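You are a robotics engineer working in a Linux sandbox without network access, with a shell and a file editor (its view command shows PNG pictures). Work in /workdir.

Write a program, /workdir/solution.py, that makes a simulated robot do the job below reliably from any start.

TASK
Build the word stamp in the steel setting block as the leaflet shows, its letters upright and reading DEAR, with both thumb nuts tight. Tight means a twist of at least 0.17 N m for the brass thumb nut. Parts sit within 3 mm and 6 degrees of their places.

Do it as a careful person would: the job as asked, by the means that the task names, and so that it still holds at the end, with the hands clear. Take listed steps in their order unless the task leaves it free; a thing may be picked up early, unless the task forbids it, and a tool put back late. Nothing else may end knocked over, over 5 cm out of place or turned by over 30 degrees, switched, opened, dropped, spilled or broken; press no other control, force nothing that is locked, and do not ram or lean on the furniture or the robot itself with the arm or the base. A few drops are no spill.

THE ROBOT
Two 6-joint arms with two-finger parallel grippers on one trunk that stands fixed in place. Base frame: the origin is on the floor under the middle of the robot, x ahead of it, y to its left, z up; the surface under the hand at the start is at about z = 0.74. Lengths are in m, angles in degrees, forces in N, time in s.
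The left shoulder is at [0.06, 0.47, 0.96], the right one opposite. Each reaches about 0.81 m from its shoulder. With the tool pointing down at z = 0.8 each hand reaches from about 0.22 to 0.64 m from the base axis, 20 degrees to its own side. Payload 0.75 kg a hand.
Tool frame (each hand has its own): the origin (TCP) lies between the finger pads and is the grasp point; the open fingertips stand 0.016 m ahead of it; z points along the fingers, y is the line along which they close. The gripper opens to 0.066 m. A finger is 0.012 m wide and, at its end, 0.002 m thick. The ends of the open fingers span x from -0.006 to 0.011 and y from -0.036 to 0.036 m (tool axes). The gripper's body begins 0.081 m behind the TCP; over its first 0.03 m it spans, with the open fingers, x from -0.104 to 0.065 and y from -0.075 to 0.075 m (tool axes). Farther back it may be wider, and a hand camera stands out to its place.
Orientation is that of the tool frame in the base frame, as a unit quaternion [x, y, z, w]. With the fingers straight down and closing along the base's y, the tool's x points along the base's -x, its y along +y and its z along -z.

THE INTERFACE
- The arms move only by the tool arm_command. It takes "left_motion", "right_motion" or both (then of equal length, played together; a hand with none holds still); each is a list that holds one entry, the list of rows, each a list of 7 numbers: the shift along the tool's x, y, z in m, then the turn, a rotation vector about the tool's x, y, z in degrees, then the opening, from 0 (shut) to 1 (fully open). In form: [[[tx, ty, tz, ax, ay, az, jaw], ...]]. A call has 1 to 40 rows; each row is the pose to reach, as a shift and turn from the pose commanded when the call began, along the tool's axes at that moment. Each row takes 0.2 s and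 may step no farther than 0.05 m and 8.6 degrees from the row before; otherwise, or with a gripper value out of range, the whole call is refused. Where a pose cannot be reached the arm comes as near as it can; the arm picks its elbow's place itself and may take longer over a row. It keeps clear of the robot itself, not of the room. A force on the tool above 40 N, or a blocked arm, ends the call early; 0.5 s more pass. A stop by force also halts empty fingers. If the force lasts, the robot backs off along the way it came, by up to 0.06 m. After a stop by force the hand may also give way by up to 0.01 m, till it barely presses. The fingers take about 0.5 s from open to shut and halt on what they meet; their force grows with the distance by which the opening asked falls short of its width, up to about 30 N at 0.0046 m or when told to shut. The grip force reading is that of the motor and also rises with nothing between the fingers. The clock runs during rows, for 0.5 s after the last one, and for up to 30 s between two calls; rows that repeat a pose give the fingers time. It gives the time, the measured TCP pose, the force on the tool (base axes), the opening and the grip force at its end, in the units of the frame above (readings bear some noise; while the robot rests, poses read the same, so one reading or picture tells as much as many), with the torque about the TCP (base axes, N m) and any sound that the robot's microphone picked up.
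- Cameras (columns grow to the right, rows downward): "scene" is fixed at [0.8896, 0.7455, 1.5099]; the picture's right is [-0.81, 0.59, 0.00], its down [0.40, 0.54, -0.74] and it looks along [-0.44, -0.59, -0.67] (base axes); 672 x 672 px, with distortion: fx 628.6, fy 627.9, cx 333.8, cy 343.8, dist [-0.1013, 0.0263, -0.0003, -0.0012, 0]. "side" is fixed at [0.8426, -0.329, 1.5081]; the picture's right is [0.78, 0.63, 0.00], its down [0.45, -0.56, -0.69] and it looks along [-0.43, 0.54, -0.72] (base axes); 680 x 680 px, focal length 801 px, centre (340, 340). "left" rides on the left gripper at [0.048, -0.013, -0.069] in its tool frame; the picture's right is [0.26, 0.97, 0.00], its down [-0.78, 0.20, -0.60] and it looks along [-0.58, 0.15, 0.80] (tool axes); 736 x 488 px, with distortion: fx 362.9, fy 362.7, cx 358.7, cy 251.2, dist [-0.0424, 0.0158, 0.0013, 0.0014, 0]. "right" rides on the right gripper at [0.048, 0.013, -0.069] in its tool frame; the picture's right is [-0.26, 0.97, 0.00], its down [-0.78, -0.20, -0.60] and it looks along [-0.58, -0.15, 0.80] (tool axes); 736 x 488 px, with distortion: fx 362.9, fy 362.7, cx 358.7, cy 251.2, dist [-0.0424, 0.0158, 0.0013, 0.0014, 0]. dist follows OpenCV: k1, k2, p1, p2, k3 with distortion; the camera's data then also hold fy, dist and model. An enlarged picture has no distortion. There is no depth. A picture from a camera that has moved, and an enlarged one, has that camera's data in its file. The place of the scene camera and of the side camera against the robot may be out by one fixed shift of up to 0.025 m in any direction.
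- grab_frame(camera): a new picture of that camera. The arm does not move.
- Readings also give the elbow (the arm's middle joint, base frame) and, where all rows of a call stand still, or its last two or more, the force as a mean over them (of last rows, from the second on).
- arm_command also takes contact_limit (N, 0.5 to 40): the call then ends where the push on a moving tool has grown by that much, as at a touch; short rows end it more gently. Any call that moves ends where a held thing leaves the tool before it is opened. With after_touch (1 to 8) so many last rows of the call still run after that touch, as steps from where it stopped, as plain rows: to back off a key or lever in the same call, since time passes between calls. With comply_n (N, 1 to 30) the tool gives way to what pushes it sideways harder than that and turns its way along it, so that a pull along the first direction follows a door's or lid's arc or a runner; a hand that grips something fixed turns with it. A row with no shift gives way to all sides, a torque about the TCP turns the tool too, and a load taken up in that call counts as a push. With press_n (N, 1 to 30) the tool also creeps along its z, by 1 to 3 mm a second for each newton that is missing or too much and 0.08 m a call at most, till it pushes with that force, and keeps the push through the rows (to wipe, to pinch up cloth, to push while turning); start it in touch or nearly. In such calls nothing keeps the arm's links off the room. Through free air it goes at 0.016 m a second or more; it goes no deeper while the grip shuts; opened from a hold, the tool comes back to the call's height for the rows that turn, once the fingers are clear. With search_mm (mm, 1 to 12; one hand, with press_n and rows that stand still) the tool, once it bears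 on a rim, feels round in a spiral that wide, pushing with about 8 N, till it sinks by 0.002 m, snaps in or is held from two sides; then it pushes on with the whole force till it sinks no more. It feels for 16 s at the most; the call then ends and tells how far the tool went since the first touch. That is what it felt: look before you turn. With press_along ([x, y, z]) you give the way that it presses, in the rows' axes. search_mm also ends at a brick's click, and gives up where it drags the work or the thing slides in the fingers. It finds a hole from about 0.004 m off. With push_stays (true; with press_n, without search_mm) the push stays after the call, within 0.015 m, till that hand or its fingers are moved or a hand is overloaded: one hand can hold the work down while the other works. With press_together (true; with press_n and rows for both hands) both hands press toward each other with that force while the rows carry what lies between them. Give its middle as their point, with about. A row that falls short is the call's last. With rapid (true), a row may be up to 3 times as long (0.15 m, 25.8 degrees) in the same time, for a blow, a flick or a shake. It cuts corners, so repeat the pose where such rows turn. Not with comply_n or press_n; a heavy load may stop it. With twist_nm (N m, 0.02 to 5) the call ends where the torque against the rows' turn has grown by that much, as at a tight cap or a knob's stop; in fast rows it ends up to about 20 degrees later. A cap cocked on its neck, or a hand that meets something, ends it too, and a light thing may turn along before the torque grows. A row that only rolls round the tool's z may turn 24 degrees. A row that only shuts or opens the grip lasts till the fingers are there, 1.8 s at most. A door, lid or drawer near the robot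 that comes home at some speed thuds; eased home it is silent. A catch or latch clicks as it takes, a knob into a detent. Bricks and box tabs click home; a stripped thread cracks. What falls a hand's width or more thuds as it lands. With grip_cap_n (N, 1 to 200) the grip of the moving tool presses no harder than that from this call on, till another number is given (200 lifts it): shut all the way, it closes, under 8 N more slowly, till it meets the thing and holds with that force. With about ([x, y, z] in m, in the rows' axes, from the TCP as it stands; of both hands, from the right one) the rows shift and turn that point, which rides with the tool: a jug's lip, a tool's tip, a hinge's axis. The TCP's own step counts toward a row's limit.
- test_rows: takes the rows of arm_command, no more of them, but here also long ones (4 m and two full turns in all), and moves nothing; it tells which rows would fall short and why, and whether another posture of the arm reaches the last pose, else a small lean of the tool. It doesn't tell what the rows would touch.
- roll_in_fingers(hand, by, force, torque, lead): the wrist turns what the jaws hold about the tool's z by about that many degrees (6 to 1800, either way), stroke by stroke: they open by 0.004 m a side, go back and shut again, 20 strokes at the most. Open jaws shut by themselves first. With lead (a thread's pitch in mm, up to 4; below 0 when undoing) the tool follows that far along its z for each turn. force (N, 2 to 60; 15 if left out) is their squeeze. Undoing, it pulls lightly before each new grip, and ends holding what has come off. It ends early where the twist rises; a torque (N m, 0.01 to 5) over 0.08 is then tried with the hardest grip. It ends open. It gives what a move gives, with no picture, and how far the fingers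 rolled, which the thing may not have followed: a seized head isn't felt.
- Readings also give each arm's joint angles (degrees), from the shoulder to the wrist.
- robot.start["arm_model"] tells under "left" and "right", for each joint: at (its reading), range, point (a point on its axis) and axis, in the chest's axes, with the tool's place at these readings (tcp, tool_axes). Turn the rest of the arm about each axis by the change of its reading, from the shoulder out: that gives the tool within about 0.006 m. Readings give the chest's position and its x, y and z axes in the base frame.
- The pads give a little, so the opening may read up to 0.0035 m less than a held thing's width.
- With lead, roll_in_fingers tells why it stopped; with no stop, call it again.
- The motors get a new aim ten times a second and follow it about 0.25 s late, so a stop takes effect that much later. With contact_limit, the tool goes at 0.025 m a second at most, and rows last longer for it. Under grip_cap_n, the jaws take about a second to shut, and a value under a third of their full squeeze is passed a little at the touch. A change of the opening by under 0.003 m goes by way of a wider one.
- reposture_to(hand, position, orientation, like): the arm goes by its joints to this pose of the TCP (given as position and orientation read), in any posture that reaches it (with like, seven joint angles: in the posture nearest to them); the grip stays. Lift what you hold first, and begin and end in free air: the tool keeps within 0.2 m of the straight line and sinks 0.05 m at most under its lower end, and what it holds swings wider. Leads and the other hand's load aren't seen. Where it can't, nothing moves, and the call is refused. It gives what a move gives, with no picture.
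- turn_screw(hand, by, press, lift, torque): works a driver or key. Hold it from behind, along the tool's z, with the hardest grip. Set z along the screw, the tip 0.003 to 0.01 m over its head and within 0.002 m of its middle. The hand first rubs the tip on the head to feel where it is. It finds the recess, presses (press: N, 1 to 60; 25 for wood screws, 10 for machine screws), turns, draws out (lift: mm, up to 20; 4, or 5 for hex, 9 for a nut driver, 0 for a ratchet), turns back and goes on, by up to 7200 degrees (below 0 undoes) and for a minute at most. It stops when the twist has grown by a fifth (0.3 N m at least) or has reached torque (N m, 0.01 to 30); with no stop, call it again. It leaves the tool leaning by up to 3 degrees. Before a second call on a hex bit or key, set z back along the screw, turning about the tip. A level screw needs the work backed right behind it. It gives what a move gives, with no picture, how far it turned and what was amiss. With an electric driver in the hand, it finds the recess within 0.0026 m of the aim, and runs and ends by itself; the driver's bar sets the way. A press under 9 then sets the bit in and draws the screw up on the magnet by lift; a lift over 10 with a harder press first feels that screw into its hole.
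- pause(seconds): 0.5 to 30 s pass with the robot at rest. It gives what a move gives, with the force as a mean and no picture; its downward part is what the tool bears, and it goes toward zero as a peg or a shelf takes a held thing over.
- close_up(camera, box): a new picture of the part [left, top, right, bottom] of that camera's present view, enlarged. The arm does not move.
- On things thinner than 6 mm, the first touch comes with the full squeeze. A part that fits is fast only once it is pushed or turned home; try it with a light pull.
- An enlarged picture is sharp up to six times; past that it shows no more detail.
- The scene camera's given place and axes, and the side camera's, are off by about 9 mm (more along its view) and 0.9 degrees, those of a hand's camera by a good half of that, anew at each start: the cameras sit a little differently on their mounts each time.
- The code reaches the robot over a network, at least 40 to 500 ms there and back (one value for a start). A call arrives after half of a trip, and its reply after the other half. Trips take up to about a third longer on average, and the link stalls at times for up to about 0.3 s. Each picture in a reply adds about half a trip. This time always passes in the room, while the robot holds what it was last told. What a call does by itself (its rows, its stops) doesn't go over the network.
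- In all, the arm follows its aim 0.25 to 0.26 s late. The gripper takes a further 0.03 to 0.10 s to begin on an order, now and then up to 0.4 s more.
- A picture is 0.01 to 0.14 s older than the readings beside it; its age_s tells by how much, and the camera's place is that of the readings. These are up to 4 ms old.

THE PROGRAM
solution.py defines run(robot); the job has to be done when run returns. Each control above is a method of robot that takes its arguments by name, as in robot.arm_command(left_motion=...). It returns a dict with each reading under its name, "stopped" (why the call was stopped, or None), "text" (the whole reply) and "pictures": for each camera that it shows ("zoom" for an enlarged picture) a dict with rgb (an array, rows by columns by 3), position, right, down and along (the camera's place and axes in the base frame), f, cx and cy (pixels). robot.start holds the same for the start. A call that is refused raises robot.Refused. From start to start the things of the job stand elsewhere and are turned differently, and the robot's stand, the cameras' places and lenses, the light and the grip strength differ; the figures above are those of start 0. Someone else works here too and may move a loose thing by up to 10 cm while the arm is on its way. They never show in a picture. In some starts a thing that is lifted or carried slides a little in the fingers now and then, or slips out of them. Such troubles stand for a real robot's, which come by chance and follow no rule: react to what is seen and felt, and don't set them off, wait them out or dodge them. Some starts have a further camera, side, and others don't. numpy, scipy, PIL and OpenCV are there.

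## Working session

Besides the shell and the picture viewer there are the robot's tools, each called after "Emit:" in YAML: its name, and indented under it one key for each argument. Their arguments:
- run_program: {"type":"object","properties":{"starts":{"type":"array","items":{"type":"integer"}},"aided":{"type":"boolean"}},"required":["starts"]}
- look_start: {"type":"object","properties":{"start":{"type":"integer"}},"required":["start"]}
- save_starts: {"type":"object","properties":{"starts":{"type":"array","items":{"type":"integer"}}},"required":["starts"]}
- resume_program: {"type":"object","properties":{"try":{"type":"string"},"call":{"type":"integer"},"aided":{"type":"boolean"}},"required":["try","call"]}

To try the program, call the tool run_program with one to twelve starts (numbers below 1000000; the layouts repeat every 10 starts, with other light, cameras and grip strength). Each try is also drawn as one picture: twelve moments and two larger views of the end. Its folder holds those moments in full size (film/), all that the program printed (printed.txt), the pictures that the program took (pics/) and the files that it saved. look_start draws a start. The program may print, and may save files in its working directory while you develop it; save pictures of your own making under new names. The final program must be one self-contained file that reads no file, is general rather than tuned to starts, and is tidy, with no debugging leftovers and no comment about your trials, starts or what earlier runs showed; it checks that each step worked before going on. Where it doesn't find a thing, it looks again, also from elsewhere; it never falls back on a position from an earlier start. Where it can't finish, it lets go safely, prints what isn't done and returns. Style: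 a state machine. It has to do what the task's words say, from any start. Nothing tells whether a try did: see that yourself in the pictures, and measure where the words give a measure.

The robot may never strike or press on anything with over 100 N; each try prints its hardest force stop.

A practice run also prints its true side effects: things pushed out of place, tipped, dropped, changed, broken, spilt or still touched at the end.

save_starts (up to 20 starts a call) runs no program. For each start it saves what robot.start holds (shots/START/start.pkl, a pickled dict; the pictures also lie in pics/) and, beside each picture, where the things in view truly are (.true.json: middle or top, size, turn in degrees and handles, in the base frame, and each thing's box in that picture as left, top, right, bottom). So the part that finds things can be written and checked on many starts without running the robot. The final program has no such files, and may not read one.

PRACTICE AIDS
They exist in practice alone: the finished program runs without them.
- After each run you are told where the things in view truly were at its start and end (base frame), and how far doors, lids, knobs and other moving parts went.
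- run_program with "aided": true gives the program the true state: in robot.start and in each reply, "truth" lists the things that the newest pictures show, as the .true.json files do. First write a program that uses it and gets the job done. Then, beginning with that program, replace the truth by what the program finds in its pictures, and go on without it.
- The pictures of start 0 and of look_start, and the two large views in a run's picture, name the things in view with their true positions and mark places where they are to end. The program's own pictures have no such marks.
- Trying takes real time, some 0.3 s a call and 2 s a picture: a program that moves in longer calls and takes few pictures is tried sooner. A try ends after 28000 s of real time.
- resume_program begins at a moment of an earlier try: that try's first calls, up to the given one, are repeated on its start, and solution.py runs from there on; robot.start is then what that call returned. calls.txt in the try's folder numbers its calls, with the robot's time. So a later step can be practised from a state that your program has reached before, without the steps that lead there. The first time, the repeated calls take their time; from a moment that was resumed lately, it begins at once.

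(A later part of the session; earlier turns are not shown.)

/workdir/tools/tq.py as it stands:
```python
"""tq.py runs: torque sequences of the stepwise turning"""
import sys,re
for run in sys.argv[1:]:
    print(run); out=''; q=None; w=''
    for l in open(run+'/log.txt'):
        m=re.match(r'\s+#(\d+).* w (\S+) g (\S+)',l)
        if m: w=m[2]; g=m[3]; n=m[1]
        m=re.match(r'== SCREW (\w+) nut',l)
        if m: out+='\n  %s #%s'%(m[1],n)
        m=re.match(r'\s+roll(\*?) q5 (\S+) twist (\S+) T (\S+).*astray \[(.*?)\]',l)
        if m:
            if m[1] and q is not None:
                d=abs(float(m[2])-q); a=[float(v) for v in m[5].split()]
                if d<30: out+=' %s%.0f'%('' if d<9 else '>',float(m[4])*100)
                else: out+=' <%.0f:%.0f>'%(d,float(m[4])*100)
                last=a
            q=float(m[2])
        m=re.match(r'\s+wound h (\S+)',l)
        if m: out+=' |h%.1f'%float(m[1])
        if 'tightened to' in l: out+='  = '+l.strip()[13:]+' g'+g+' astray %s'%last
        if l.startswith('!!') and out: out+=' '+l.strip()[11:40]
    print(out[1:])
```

```bash
cd /workdir; python tools/tq.py runs/043_start* 2>&1 | grep -E "runs|= 0" | cut -c1-230; grep -n -E "find letter E|look v" runs/043_start148/log.txt | tr '\n' ' ' | cut -c1-1500; tail -22 runs/043_start155/log.txt | cut -c1-170
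```

```text
runs/043_start146
  second #401 |h5.8 <311:1> |h4.9 <311:2> |h4.0 <47:-5> |h3.9 <310:9> |h3.0 <310:4> |h2.2 <310:4> |h1.3 <236:3> |h0.7 5 4 >5 >2 >7 >8 >-1 >11 -1 -5 >4 >4 >0 >1 >4 >11 13 14  = 0.14 loose 246 g24 astray [0.7, -0.3, 1.1]
  first #476 |h1.4 6 7 >3 >3 >2 >2 >5 >1 >3 >7 >4 >5 >5 >4 >6 >6 >10 >8 >6 >10 |h0.6 7 13 12 19 21 21 26 31  = 0.27 loose 354 g24 astray [-1.0, -0.4, 0.4]
  second #523 |h0.4 12 6 25 29  = 0.27 loose 12 g24 astray [-0.2, 0.1, 0.2]
runs/043_start147
runs/043_start148
runs/043_start149
  second #423 |h6.5 <310:6> |h6.0 <310:5> |h5.2 <310:5> |h4.5 <310:5> |h3.6 <310:6> |h2.7 <310:5> |h1.8 8 5 >7 >6 >1 >-2 >5 >7 >0 >2 >3 >5 >2 >2 >1 >4 >10 12 8 10 >23  = 0.14 loose 300 g32 astray [-0.6, -0.8, 0.4]
  first #493 |h2.1 7 7 >3 >7 >6 >-1 >4 >3 >3 >4 >4 >4 >6 >6 >6 >6 >11 13 12 11 11 15 |h1.4 5 16 16 19 21 23 26 31  = 0.27 loose 312 g33 astray [-0.7, 0.1, -1.3]
  second #546 |h1.1 11 32  = 0.27 loose 6 g33 astray [-0.6, 0.1, -0.3]
runs/043_start150
  second #490 |h6.2 <160:3> |h5.8 <159:6> |h5.4 <160:1> |h4.9 <159:10> |h4.5 <159:5> |h4.1 <160:8> |h3.7 <160:6> |h3.4 <159:1> |h3.0 <159:8> |h2.5 <160:5> |h2.2 <160:5> |h1.8 4 4 >3 >1 >-0 >2 >1 >3 >8 >4 4 |h1.4 2 5 >3 >1 >6 >3 >3
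  first #604 |h1.8 4 1 >10 >12 7 11 8 10 11 12 12 13 20 15 16 14 19 20 22 23 22 25 25  = 0.27 loose 96 g33 astray [0.6, 0.2, -2.4]
  second #647 |h0.7 18 9 29  = 0.27 loose 6 g33 astray [0.4, -0.1, -0.9]
runs/043_start151
  second #436 |h5.8 <319:2> |h4.7 <319:7> |h3.7 <320:2> |h2.8 <319:6> |h2.1 <319:4> |h1.3 <143:3> |h0.9 6 3 >4 >4 >1 >1 >3 >4 >-2 >4 >2 >2 >2 >3 >7 >9 >14  = 0.14 loose 264 g33 astray [-0.2, 0.0, -1.0]
  first #500 |h1.6 8 3 >6 >3 >4 >4 >7 >8 >6 >11 2 4 >4 >1 >6 >9 >9 >11 8 10 10 15 10 15 12 |h0.4 10 16 15 22 24 23 28  = 0.27 loose 312 g33 astray [1.2, 0.0, -0.0]
  second #552 |h0.6 18 34  = 0.27 loose 0 g33 astray [0.5, 0.4, 1.0]
runs/043_start152
  second #456 |h6.7 <329:2> |h6.0 <329:6> |h5.3 <329:5> |h4.5 <329:2> |h3.6 <329:3> |h2.8 <163:2> |h2.5 2 3 >4 >4 >6 >8 >4 >3 >2 >7 >1 >4 >3 >6 >6 >1 >3 >-1 >5 >9 |h1.7 4 7 >11 16  = 0.14 loose 366 g26 astray [0.7, -0.4, 3.4]
  first #534 |h1.7 11 6 5 >6 >8 >4 >5 >6 >3 >2 >9 >10 10 10 3 12 12 14 14 17 16 18 22 21 22 26 21 9 25  = 0.27 loose 216 g26 astray [-0.6, -0.0, 0.8]
  second #580 |h1.7 18 36  = 0.27 loose 0 g26 astray [0.2, -0.1, 2.7]
runs/043_start153
  second #463 |h6.4 <320:6> |h5.7 <319:8> |h4.8 <319:6> |h3.9 <319:8> |h2.9 <320:3> |h2.0 <253:4> |h1.4 3 4 >4 >4 >4 >4 >5 >3 >3 >2 >-0 >5 >2 >2 >3 >1 >1 >3 >4 6 |h0.6 5 1 >5 >0 >7 >11 5 14 14 19  = 0.14 loose 438 g33 astray [0.6,
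  first #547 |h1.6 13 7 7 >14 7 3 >19 15 12 14 15 17 17 18 20 18 19 22 25 24 23 26  = 0.27 loose 36 g34 astray [0.2, -0.1, 3.0]
  second #586 |h0.1 29  = 0.27 loose 0 g33 astray [-0.1, 0.1, 0.1]
runs/043_start154
  second #547 |h5.9 <320:5> |h5.0 <320:8> |h4.1 <320:1> |h3.3 <320:3> |h1.7 <273:5> |h1.2 6 5 >0 >6 >2 >-2 >4 >4 >3 >-2 >4 >5 >3 >0 >8 >-1 >2 >2 >3 |h0.4 -0 1 >6 >18  = 0.14 loose 348 g33 astray [-0.3, -0.4, -1.0]
  first #617 |h1.9 6 2 >5 >1 >6 >-1 >4 >7 >7 >3 >4 >9 >3 >10 15 20 13 18 19 24 23 28  = 0.27 loose 234 g33 astray [-2.2, -0.1, 1.6]
  second #656 |h0.7 39  = 0.27 loose 0 g33 astray [-1.2, 0.4, 1.7]
runs/043_start155
  second #414 |h6.1 <310:5> |h5.3 <310:6> |h4.5 <310:6> |h3.6 <310:6> |h2.8 <310:1> |h1.9 <173:8> |h1.4 -2 -2 >4 >9 >5 >6 >5 >3 >5 >-1 >2 >3 >3 >0 >3 >6 >9 >10 >12 |h0.5 12 14 16  = 0.14 loose 330 g33 astray [-0.4, 0.0, 1.4]
  first #488 |h2.0 4 10 11 11 14 13 12 14 9 15 8 16 9 19 12 21 18 16 18 18 19 23 20 20 28  = 0.27 loose 72 g33 astray [-0.7, 0.2, 1.6]
  second #530 |h0.6 32  = 0.27 loose 0 g34 astray [-0.7, -0.2, 0.8] the left arm was stopped: it 
runs/043_start156
  second #437 |h6.1 <310:5> |h5.2 <309:4> |h4.3 >-4 |h4.3 <91:1> |h4.0 2 -0 >7 >4 >6 >5 >2 >6 >3 >7 >2 >7 >7 >1 >4 >9 >12 6 4 >7 |h3.2 5 -3 >-1 >9 >10 >6 >2 >5 >6 >-4 >4 >-0 >0 >-1 >5 >3 >7 >7 |h2.4 -2 9 >5 >6 >8 >3 >8 >5 >4 >2 >4
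  first #578 |h1.7 4 2 >4 >3 >3 >3 >2 >2 >3 >4 >3 >2 >6 >5 >4 >5 >8 >7 >13 |h0.8 14 12 18 22 22 26 17 9 27 31  = 0.27 loose 336 g33 astray [-0.8, -0.6, 0.5]
  second #625 |h0.5 21 22 21 10 32  = 0.27 loose 6 g34 astray [0.1, 0.4, 0.4]
runs/043_start157
  second #415 |h5.8 <309:5> |h5.0 <309:4> |h4.3 <309:5> |h3.5 <309:2> |h2.8 <309:7> |h2.0 4 3 >1 >2 >4 >6 >3 >1 >4 >2 >2 >1 >1 >6 >4 >3 >7 >3 |h1.1 7 5 >1 >6 >5 >3 >5 >8 >18  = 0.14 loose 420 g33 astray [0.3, -0.8, 3.0]
  first #488 |h1.7 3 3 >11 5 6 >4 >4 >5 >8 >1 >5 >6 >8 >12 12 9 13 12 16 16 2 18 21 25 24 28  = 0.27 loose 234 g34 astray [-0.5, -0.2, 0.9]
  second #531 |h0.8 16 8 20 30  = 0.27 loose 6 g33 astray [-0.9, -0.3, -3.0]
9:  look v006 left 15:     find letter E False 21:  look v008 left 22:     find letter E False 26:  look v010 left 27:     find letter E False 31:  look v013 right 32:     find letter E False 34:  look v015 right 38:     find letter E False 40:  look v017 right 41:     find letter E False 44:  look v020 left 45:     find letter E False 47:  look v022 left 48:     find letter E False 50:  look v024 left 51:     find letter E False 57:  look v026 left 61:  look v028 left 82:  look v037 left 89:  look v040 left 131:  look v059 left 145:  look v061 left 149:  look v063 left 162:  look v069 left 183:  look v080 left 187:  look v082 left 202:  look v088 left 209:  look v091 left 256:  look v113 left 275:  look v119 left 276:     find letter E False 278:  look v121 left 279:     find letter E False 281:  look v123 left 282:     find letter E False 285:  look v126 right 286:     find letter E False 288:  look v128 right 292:     find letter E False 295:  look v130 right 296:     find letter E False 300:  look v133 left 301:     find letter E False 304:  look v135 left 305:     find letter E False 307: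  look v137 left 308:     find letter E False 319:  look v143 left 320:     find letter E False 322:  look v145 left 323:     find letter E False 325:  look v147 left 326:     find letter E False 329:  look v150 right 330:     find letter E False 332:  look v152 right 333:     find letter E False 335:  look v154 right 336:     find letter E False 339:  look v157 left 340:     find letter
      roll* q5 160 twist 0.235 T 0.322 Fz 0 h 0.62 lvl 0.4 astray [-0.7 -0.2  0.8] lag [-0.89 -0.18] 
      tightened to 0.27 loose 0
   #547 t1133 l arm_ xyz [459.8 204.4 810.9] F [-2.4  2.1 -1.7] w 23.7 g 32 
   #548 t1134 l arm_ xyz [459.4 204.5 811.1] F [-2.52  1.65 -0.72] w 30.8 g 0 
   #549 t1136 l arm_ xyz [457.2 205.5 858.2] F [-0.02 -0.02 -2.87] w 30.8 g 0 
   #550 t1138 l arm_ xyz [457.3 205.5 859.9] F [-0.64  0.23 -2.49] w 65.6 g 0 
   #551 t1138 l repo xyz [457.3 205.4 860. ] F [-2.7  0.6 -0.4] w 65.6 g 0 
>> The second nut is tightened.
== CHOOSE second nut at 551 cpu 177
  move second nut left hold [  -3.29   -1.9    20.77 -150.      1.07] -> frame [54.   0.  37.6  0.   0.   0. ]
== INSPECT second nut at 551 cpu 177
  look v552 left
     sight setting block ok 0.76,0.72/0.46 moved [-0.01 -0.33 -0.11 -0.14  0.04  0.15]
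      -> setting block on table [455.22 156.92  -0.19   0.28  -0.04  88.59] chi 2
      sits handle True frame [ 0.19 -0.12 28.58 -0.08  0.18 -0.01]
      sits first nut True frame [-54.11   0.11  39.2   -0.06  -0.02   0.  ]
      sits second nut True frame [53.96 -0.13 38.18  0.18 -0.44 -0.  ]
== RETREAT second nut at 552 cpu 179
   #553 t1144 l arm_ xyz [371.1  96.5 861.3] F [-4.   4.6  0.2] w 65.6 g 0  left hand out of reach, approached as far as the arm can: row 12 (row 12: joint 6 at its end (
   #554 t1145 l arm_ xyz [369.1  88.  862.7] F [-4.4  3.9 -0.7] w 65.6 g 0  left hand out of reach, approached as far as the arm can: row 1 (row 1: joint 6 at its end (1 
!! TROUBLE the left arm was stopped: it fell short
>> retreat: the left arm was stopped: it fell short
```

```bash
cd /workdir && wc -l src/*.py
```

```text
   182 src/a_geom.py
   225 src/b_vision.py
    52 src/c_kin.py
   203 src/d_parts.py
   143 src/e_belief.py
   196 src/f_eyes.py
   178 src/g_arm.py
   229 src/h_plan.py
   417 src/i_skills.py
   310 src/j_job.py
  2135 total
```

```bash
cd /workdir && cat src/a_geom.py src/b_vision.py
```

```text
import copy
import enum
import itertools

import cv2
import numpy as np
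from scipy.spatial import ConvexHull
from scipy.spatial.transform import Rotation

MM = 1e-3
UP = np.array([0.0, 0.0, 1.0])


# ---------------------------------------------------------------- geometry

def pose(rot=None, at=(0, 0, 0)):
    out = np.eye(4)
    if rot is not None:
        out[:3, :3] = rot
    out[:3, 3] = at
    return out


def shift(x=0.0, y=0.0, z=0.0):
    return pose(None, (x, y, z))


def rotation(vector):
    return cv2.Rodrigues(np.asarray(vector, float))[0]


def rotvec(rot):
    return Rotation.from_matrix(rot[:3, :3]).as_rotvec()


def turn(axis, degrees):
    return pose(rotation(np.eye(3)['xyz'.index(axis)] * np.radians(degrees)))


def inv(t):
    return pose(t[:3, :3].T, -t[:3, :3].T @ t[:3, 3])


def apply(t, points):
    return np.asarray(points, float) @ t[:3, :3].T + t[:3, 3]


def unit(v):
    v = np.asarray(v, float)
    return v / np.maximum(np.linalg.norm(v, axis=-1, keepdims=True), 1e-12)


def wrap(degrees, period=360.0):
    return (degrees + period / 2) % period - period / 2


def yaw_of(t):
    return np.degrees(np.arctan2(t[1, 0] - t[0, 1], t[0, 0] + t[1, 1]))


def angle_between(a, b):
    return np.degrees(np.arccos(np.clip(unit(a) @ unit(b), -1, 1)))


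def step_of(t):
    """A pose as six numbers: shift and rotation vector."""
    return np.r_[t[:3, 3], rotvec(t)]


def pose_of(step):
    return pose(rotation(step[3:]), step[:3])


def adjoint(t):
    """Carries a small shift and turn from the frame t into the frame that t is given in."""
    rot = t[:3, :3]
    return np.block([[rot, np.cross(t[:3, 3], rot.T).T], [np.zeros((3, 3)), rot]])


def spread(mm, degrees):
    """The covariance of a pose from its standard errors along and about the three axes."""
    return np.diag(np.r_[np.ones(3) * mm * MM, np.ones(3) * np.radians(degrees)] ** 2)


class Solid:
    """A convex body."""

    BEVELS = unit([d for d in itertools.product((-2, -1, 0, 1, 2), repeat=3) if 2 in np.abs(d)])

    def __init__(self, points):
        self.points = np.asarray(points, float)
        self.low, self.high = self.points.min(axis=0), self.points.max(axis=0)
        self.planes = np.unique(np.round(ConvexHull(self.points).equations, 6), axis=0)
        self.fence = np.vstack([self.planes, np.c_[self.BEVELS, -(self.points @ self.BEVELS.T).max(axis=0)]])

    def distance(self, points):
        return (points @ self.fence[:, :3].T + self.fence[:, 3]).max(axis=-1)

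    def skin(self, spacing):
        """Points all over the surface."""
        points = []
        for a, b, c in self.points[ConvexHull(self.points).simplices]:
            n = int(np.linalg.norm([b - a, c - b, a - c], axis=1).max() / spacing) + 1
            points += [a + ((b - a) * i + (c - a) * j) / n for i in range(n + 1) for j in range(n + 1 - i)]
        points = np.array(points)
        return np.vstack([self.points, points[np.unique(np.round(points / spacing), axis=0, return_index=True)[1]]])

    def hides(self, eye, points, margin):
        """Which of the points lie behind the body, grown by margin, as seen from eye."""
        at_eye = self.planes[:, :3] @ eye + self.planes[:, 3] - margin
        rate = self.planes[:, :3] @ (points - eye).T + 1e-12
        cross = -at_eye[:, None] / rate
        return np.where(rate < 0, cross, 0).max(axis=0) < np.where(rate > 0, np.minimum(cross, 1), 1).min(axis=0)


def hull(points):
    return Solid(np.array(points, float) * MM)


def box(x0, x1, y0, y1, z0, z1):
    return hull(list(itertools.product((x0, x1), (y0, y1), (z0, z1))))


def drum(x, *rings):
    """An upright round body at x through rings (z, radius)."""
    around = np.linspace(0, 2 * np.pi, 12, endpoint=False)
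    return hull([(x + r * np.cos(a), r * np.sin(a), z) for z, r in rings for a in around])


def outline(corners, z):
    """The closed chain of edges through corners (x, y) at height z."""
    points = [(x, y, z) for x, y in corners]
    return [(points[i - 1], points[i]) for i in range(len(points))]


def rectangle(length, width, z, x=0.0):
    return outline([(x + i * length / 2, j * width / 2) for i, j in ((-1, -1), (1, -1), (1, 1), (-1, 1))], z)


def uprights(length, width, z0, z1):
    return [((i * length / 2, j * width / 2, z0), (i * length / 2, j * width / 2, z1))
            for i in (-1, 1) for j in (-1, 1)]


class Shape:
    """What a camera can see of a part, given in mm, with the origin in the middle of its foot.

    lines: straight edges; rings: level circles (x, z, radius); rods: upright round bodies whose
    flanks show (x, radius, z0, z1); balls: (z, radius); solids: convex bodies that hide edges.
    """

    def __init__(self, lines=(), rings=(), rods=(), balls=(), solids=()):
        self.lines = np.array(lines, float).reshape(-1, 2, 3) * MM
        self.rings, self.rods, self.balls = (np.array(v, float) * MM for v in (rings, rods, balls))
        self.solids = list(solids)

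    def pieces(self, eye, length):
        """The edges as seen from eye, cut into pieces of about this length: middles and half spans."""
        lines = list(self.lines)
        for x, radius, z0, z1 in self.rods:
            toward = eye[:2] - (x, 0)
            opening = np.arccos(min(1.0, radius / max(np.linalg.norm(toward), 1e-9)))
            for a in np.arctan2(toward[1], toward[0]) + np.array([opening, -opening]):
                lines.append(np.array([(x + radius * np.cos(a), radius * np.sin(a), z) for z in (z0, z1)]))
        circles = [(np.array([x, 0, z]), radius, np.eye(3)[0], np.eye(3)[1]) for x, z, radius in self.rings]
        for z, radius in self.balls:
            toward = eye - (0, 0, z)
            sine = radius / np.linalg.norm(toward)
            across = unit(np.cross(toward, (0.3, 0.9, 0.1)))
            circles.append(((0, 0, z) + toward * sine ** 2, radius * np.sqrt(1 - sine ** 2),
                            across, np.cross(unit(toward), across)))
        middles, spans = [], []
        for a, b in lines:
            count = max(1, int(round(np.linalg.norm(b - a) / length)))
            middles.append(a + (b - a) * ((np.arange(count) + 0.5) / count)[:, None])
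            spans.append(np.tile((b - a) / count * 0.36, (count, 1)))
        for centre, radius, e1, e2 in circles:
            count = max(10, int(round(2 * np.pi * radius / length)))
            a = np.linspace(0, 2 * np.pi, count, endpoint=False)[:, None]
            middles.append(centre + radius * (np.cos(a) * e1 + np.sin(a) * e2))
            spans.append(radius * min(0.12, 2.2 / count) * (np.cos(a) * e2 - np.sin(a) * e1))
        return np.vstack(middles), np.vstack(spans)


# ---------------------------------------------------------------- pictures and edge fitting

class Picture:
    """One picture with its lens. Points are given in the camera's own frame."""

    def __init__(self, data):
        self.rgb = np.asarray(data['rgb'], np.float32)
        self.height, self.width = self.rgb.shape[:2]
        self.f = np.array([data['f'], data.get('fy', data['f'])], float)
        self.centre = np.array([data['cx'], data['cy']], float) - 0.5
        self.dist = np.array(data.get('dist', np.zeros(5)), float)
        axes = np.array([data['right'], data['down'], data['along']], float).T
        self.given = pose(Rotation.from_matrix(axes).as_matrix(), data['position'])
        self.smooth = cv2.GaussianBlur(self.rgb, (0, 0), 0.6)

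    def pixels(self, points):
        depth = np.maximum(points[..., 2], 1e-4)
        x, y = points[..., 0] / depth, points[..., 1] / depth
        k1, k2, p1, p2, k3 = self.dist.tolist()
        r2 = np.minimum(x * x + y * y, 2.5)
        gain = 1 + r2 * (k1 + r2 * (k2 + r2 * k3))
        u = x * gain + 2 * p1 * x * y + p2 * (r2 + 2 * x * x)
        v = y * gain + 2 * p2 * x * y + p1 * (r2 + 2 * y * y)
        return np.stack([u, v], axis=-1) * self.f + self.centre

    def rays(self, pixels):
        lens = np.array([[self.f[0], 0, self.centre[0]], [0, self.f[1], self.centre[1]], [0, 0, 1]])
        flat = cv2.undistortPoints(np.asarray(pixels, float).reshape(-1, 1, 2), lens, self.dist)[:, 0]
        return np.c_[flat, np.ones(len(flat))]

    def inside(self, pixels, margin=3):
        u, v = pixels[..., 0], pixels[..., 1]
        return (u > margin) & (u < self.width - 1 - margin) & (v > margin) & (v < self.height - 1 - margin)

    def sample(self, pixels, image=None):
        grid = np.asarray(pixels, np.float32)
        flat = grid.reshape(grid.shape[0], -1, 2)
        image = self.smooth if image is None else image
        out = cv2.remap(image, flat, None, cv2.INTER_LINEAR, borderMode=cv2.BORDER_REPLICATE)
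        return out.reshape(grid.shape[:-1] + image.shape[2:])


def directions(image, blur):
    """For each pixel the direction of its edge as a doubled angle, of length 1 on a clear edge."""
    soft = cv2.GaussianBlur(image, (0, 0), max(0.6, blur / 2))
    add = np.ones((1, 3))
    gain = (max(1.0, blur / 1.5) / 4 / (25 + 0.12 * cv2.transform(soft, add))) ** 2
    gx, gy = cv2.Sobel(soft, -1, 1, 0), cv2.Sobel(soft, -1, 0, 1)
    xx, yy, xy = (cv2.transform(a * b, add) * gain for a, b in ((gx, gx), (gy, gy), (gx, gy)))
    total = xx + yy + 0.04
    return cv2.GaussianBlur(cv2.merge([(xx - yy) / total, 2 * xy / total]), (0, 0), blur)


def doubled(along):
    """The doubled angle of the normal to edges that run along these directions."""
    t = unit(along)
    return np.c_[t[:, 1] ** 2 - t[:, 0] ** 2, -2 * t[:, 0] * t[:, 1]]


def unhidden(points, bodies):
    """Which points (camera frame) are behind none of bodies: (solids, pose in the camera, margin)."""
    seen = points[:, 2] > 0.01
    for solids, place, margin in bodies:
        back = inv(place)
        local = apply(back, points)
        for solid in solids:
            seen &= ~solid.hides(back[:3, 3], local, margin)
    return seen


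class Edges:
    """The visible edge pieces of a shape at a guessed pose, and the steps in the picture near each."""

    def __init__(self, picture, shape, place, others, reach, piece_px=11):
        self.picture = picture
        eye = inv(place)[:3, 3]
        length = np.clip(piece_px * np.linalg.norm(eye - (0, 0, 0.015)) / picture.f[0], 1.5 * MM, 8 * MM)
        middles, spans = shape.pieces(eye, length)
        facing = unhidden(apply(place, middles), [(shape.solids, place, -0.3 * MM)])
        self.possible = facing.sum()
        ends = [apply(place, middles + k * spans) for k in (-1, 1)]
        first, last = picture.pixels(ends[0]), picture.pixels(ends[1])
        keep = picture.inside(first) & picture.inside(last) & (np.linalg.norm(last - first, axis=1) > 1.5)
        keep &= facing & unhidden(ends[0], others) & unhidden(ends[1], others)
        self.points = middles[keep]
        self.count = len(self.points)
        if not self.count:
            return
        self.origin = picture.pixels(apply(place, self.points))
        self.half = half = (last - first)[keep] / 2
        self.normal = unit(half[:, ::-1] * (1, -1))
        self.offsets = np.arange(-reach, reach + 0.25, 0.5)
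        wide = np.arange(-reach - 1, reach + 1.25, 0.5)
        grid = (self.origin[:, None, None] + wide[None, :, None, None] * self.normal[:, None, None]
                + np.linspace(-1, 1, 7)[None, None, :, None] * half[:, None, None])
        profile = picture.sample(grid).mean(axis=2)
        step = np.linalg.norm(profile[:, 4:] - profile[:, :-4], axis=2)
        self.step = step / (25 + 0.35 * (profile[:, 4:] + profile[:, :-4]).mean(axis=2) / 2)
        middle, before, after = self.step[:, 1:-1], self.step[:, :-2], self.step[:, 2:]
        peak = (middle > before) & (middle >= after) & (middle > 0.08)
        self.strength = np.where(peak, middle / (middle + 0.35), 0)
        bend = np.minimum(before - 2 * middle + after, -1e-6)
        self.peaks = self.offsets[1:-1] + 0.5 * np.clip(0.5 * (before - after) / bend, -1, 1)

    def moved(self, points):
        """How far along their normals the pieces lie from where they were sought (camera frame)."""
        return ((self.picture.pixels(points) - self.origin) * self.normal).sum(axis=-1)

    def rates(self, place):
        """Pixels along the normals for each of the six small moves of the shape in its own frame."""
        now = self.moved(apply(place, self.points))
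        return np.stack([(self.moved(apply(place @ pose_of(d), self.points)) - now) / 1e-5
                         for d in np.eye(6) * 1e-5], axis=1), now

    def match(self, now, sigma):
        """For each piece the way to the likeliest step in the picture, and its weight."""
        gap = self.peaks - now[:, None]
        score = self.strength / (1 + (gap / sigma) ** 2) ** 2
        best = score.argmax(axis=1)
        rows = np.arange(self.count)
        return gap[rows, best], score[rows, best]


def hunt(picture, shape, place, cov, others):
    """The pose near place whose edges lie best on the picture's, from a cloud of tries that shrinks."""
    edges = Edges(picture, shape, place, others, 2, piece_px=9)
    if edges.count < 8:
        return place
    pick = np.linspace(0, edges.count - 1, min(edges.count, 140)).astype(int)
    points, normals, origin = edges.points[pick], doubled(edges.half[pick]), edges.origin[pick]
    root = np.linalg.cholesky(cov)
    levers = np.array([((d[:3] + np.cross(d[3:], points)) @ place[:3, :3].T).ravel() for d in np.eye(6)])

    def project(tries):
        moved = (tries @ root.T @ levers).reshape(len(tries), -1, 3) + apply(place, points)
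        return picture.pixels(moved.astype(np.float32))

    random = np.random.default_rng(0)
    tries = np.vstack([np.zeros(6), random.standard_normal((3000, 6)) * 1.3])
    scatter = np.sqrt(((project(tries[:100]) - origin) ** 2).sum(axis=2).mean())
    width = 1.3
    while scatter > 2.5:
        field = directions(picture.rgb, min(max(1.0, scatter / 6), 6.0))
        pixels = project(tries)
        found = picture.sample(pixels, field) * picture.inside(pixels)[..., None]
        score = found.reshape(len(tries), -1) @ normals.ravel() / len(points)
        best = tries[np.argsort(0.002 * (tries ** 2).sum(axis=1) - score)[:30]]
        scatter, width = scatter / 2.2, width / 2.2
        tries = np.vstack([best, np.repeat(best, 50, axis=0) + random.standard_normal((1500, 6)) * width])
    return place @ pose_of(root @ tries[0])


class Sight:
    """The pose of a shape in a picture, fitted to its edges from start under a prior (place, cov).

    score is the share of its visible edges that were found; weakest is that share among the edges along it
    or among those across it, whichever is less. The picture alone asks for the move d from self.place that
    makes d'.info.d / 2 - pull.d smallest.
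    """

    def __init__(self, picture, shape, place, cov, start, others):
        self.place, self.score, self.weakest = start, 0.0, 0.0
        firmness = np.linalg.inv(cov)
        for reach, sigma in ((9, 3.5), (6, 2.0), (4, 1.0), (3, 0.8)):
            edges = Edges(picture, shape, self.place, others, reach)
            if edges.count < 8:
                return
            rates, now = edges.rates(self.place)
            off, move = step_of(inv(place) @ self.place), np.zeros(6)
            for _ in range(5):
                gap, weight = edges.match(now + rates @ move, sigma)
                self.info = rates.T @ (rates * weight[:, None]) * 3
                ask = rates.T @ (weight * gap) * 3 - firmness @ (off + move)
                move += np.linalg.solve(self.info + firmness, ask)
            self.place = self.place @ pose_of(move)
        self.pull = firmness @ (off + move)
        found, across = (np.abs(gap) < 1.2) & (weight > 0.1), unit(rates[:, :2]) ** 2
        self.score = found.mean()
        self.weakest = ((found @ across + 3 * self.score) / (across.sum(axis=0) + 3)).min()


def scan(picture, look, table, bounds, others, keep):
    """Likely poses (camera frame) of a part that stands on the plane table, within bounds of it.

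    The picture is laid flat at the height of the part's face, and the face's edges are tried there.
    """
    middles, spans = look.shape.pieces(np.array([0.0, 0.0, 1.0]), look.grain * MM)
    flat = (np.abs(middles[:, 2] - look.face * MM) < 1.5 * MM) & (spans[:, 2] == 0)
    grain = look.grain * MM
    middles, spans = middles[flat, :2] / grain, spans[flat, :2]
    half = int(np.linalg.norm(middles, axis=1).max()) + 2
    xs, ys = (np.arange(low - half * grain, high + half * grain, grain) for low, high in bounds)
    grid = apply(table, np.dstack([*np.meshgrid(xs, ys), np.full((len(ys), len(xs)), look.face * MM)]))
    pixels = picture.pixels(grid)
    seen = picture.inside(pixels) & (grid[..., 2] > 0.4 * np.linalg.norm(grid, axis=2))
    sparse = grid[::4, ::4]
    free = unhidden(sparse.reshape(-1, 3), others).reshape(sparse.shape[:2]).astype(np.uint8)
    seen &= cv2.resize(cv2.erode(free, None), None, fx=4, fy=4)[:len(ys), :len(xs)] > 0
    if not seen.any():
        return []
    rows, columns = np.nonzero(seen)
    top, left = max(rows.min() - 2 * half, 0), max(columns.min() - 2 * half, 0)
    crop = np.s_[top:rows.max() + 2 * half + 1, left:columns.max() + 2 * half + 1]
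    shrink = grain * picture.f[0] / np.median(np.linalg.norm(grid[seen], axis=1))
    source = cv2.GaussianBlur(picture.rgb, (0, 0), max(0.3, 0.4 * shrink))
    field = directions(picture.sample(pixels[crop], source), 0.8) * seen[crop][..., None]
    best = best_yaw = None
    for yaw in look.yaws:
        rot = turn('z', yaw)[:2, :2]
        cells = np.rint(middles @ rot.T).astype(int) + half
        stencil = np.zeros((2 * half + 1, 2 * half + 1, 2), np.float32)
        np.add.at(stencil, (cells[:, 1], cells[:, 0]), doubled(spans @ rot.T))
        response = cv2.matchTemplate(field, stencil, cv2.TM_CCORR) / len(cells)
        if best is None:
            best, best_yaw = response, np.zeros(response.shape)
        best_yaw[response > best] = yaw
        best = np.maximum(best, response)
    found = []
    while len(found) < keep and best.max() > look.faintest:
        row, column = np.unravel_index(best.argmax(), best.shape)
        found.append(table @ shift(xs[left + column + half], ys[top + row + half]) @ turn('z', best_yaw[row, column]))
        cv2.circle(best, (int(column), int(row)), int(0.012 / grain), 0, -1)
    return found
```

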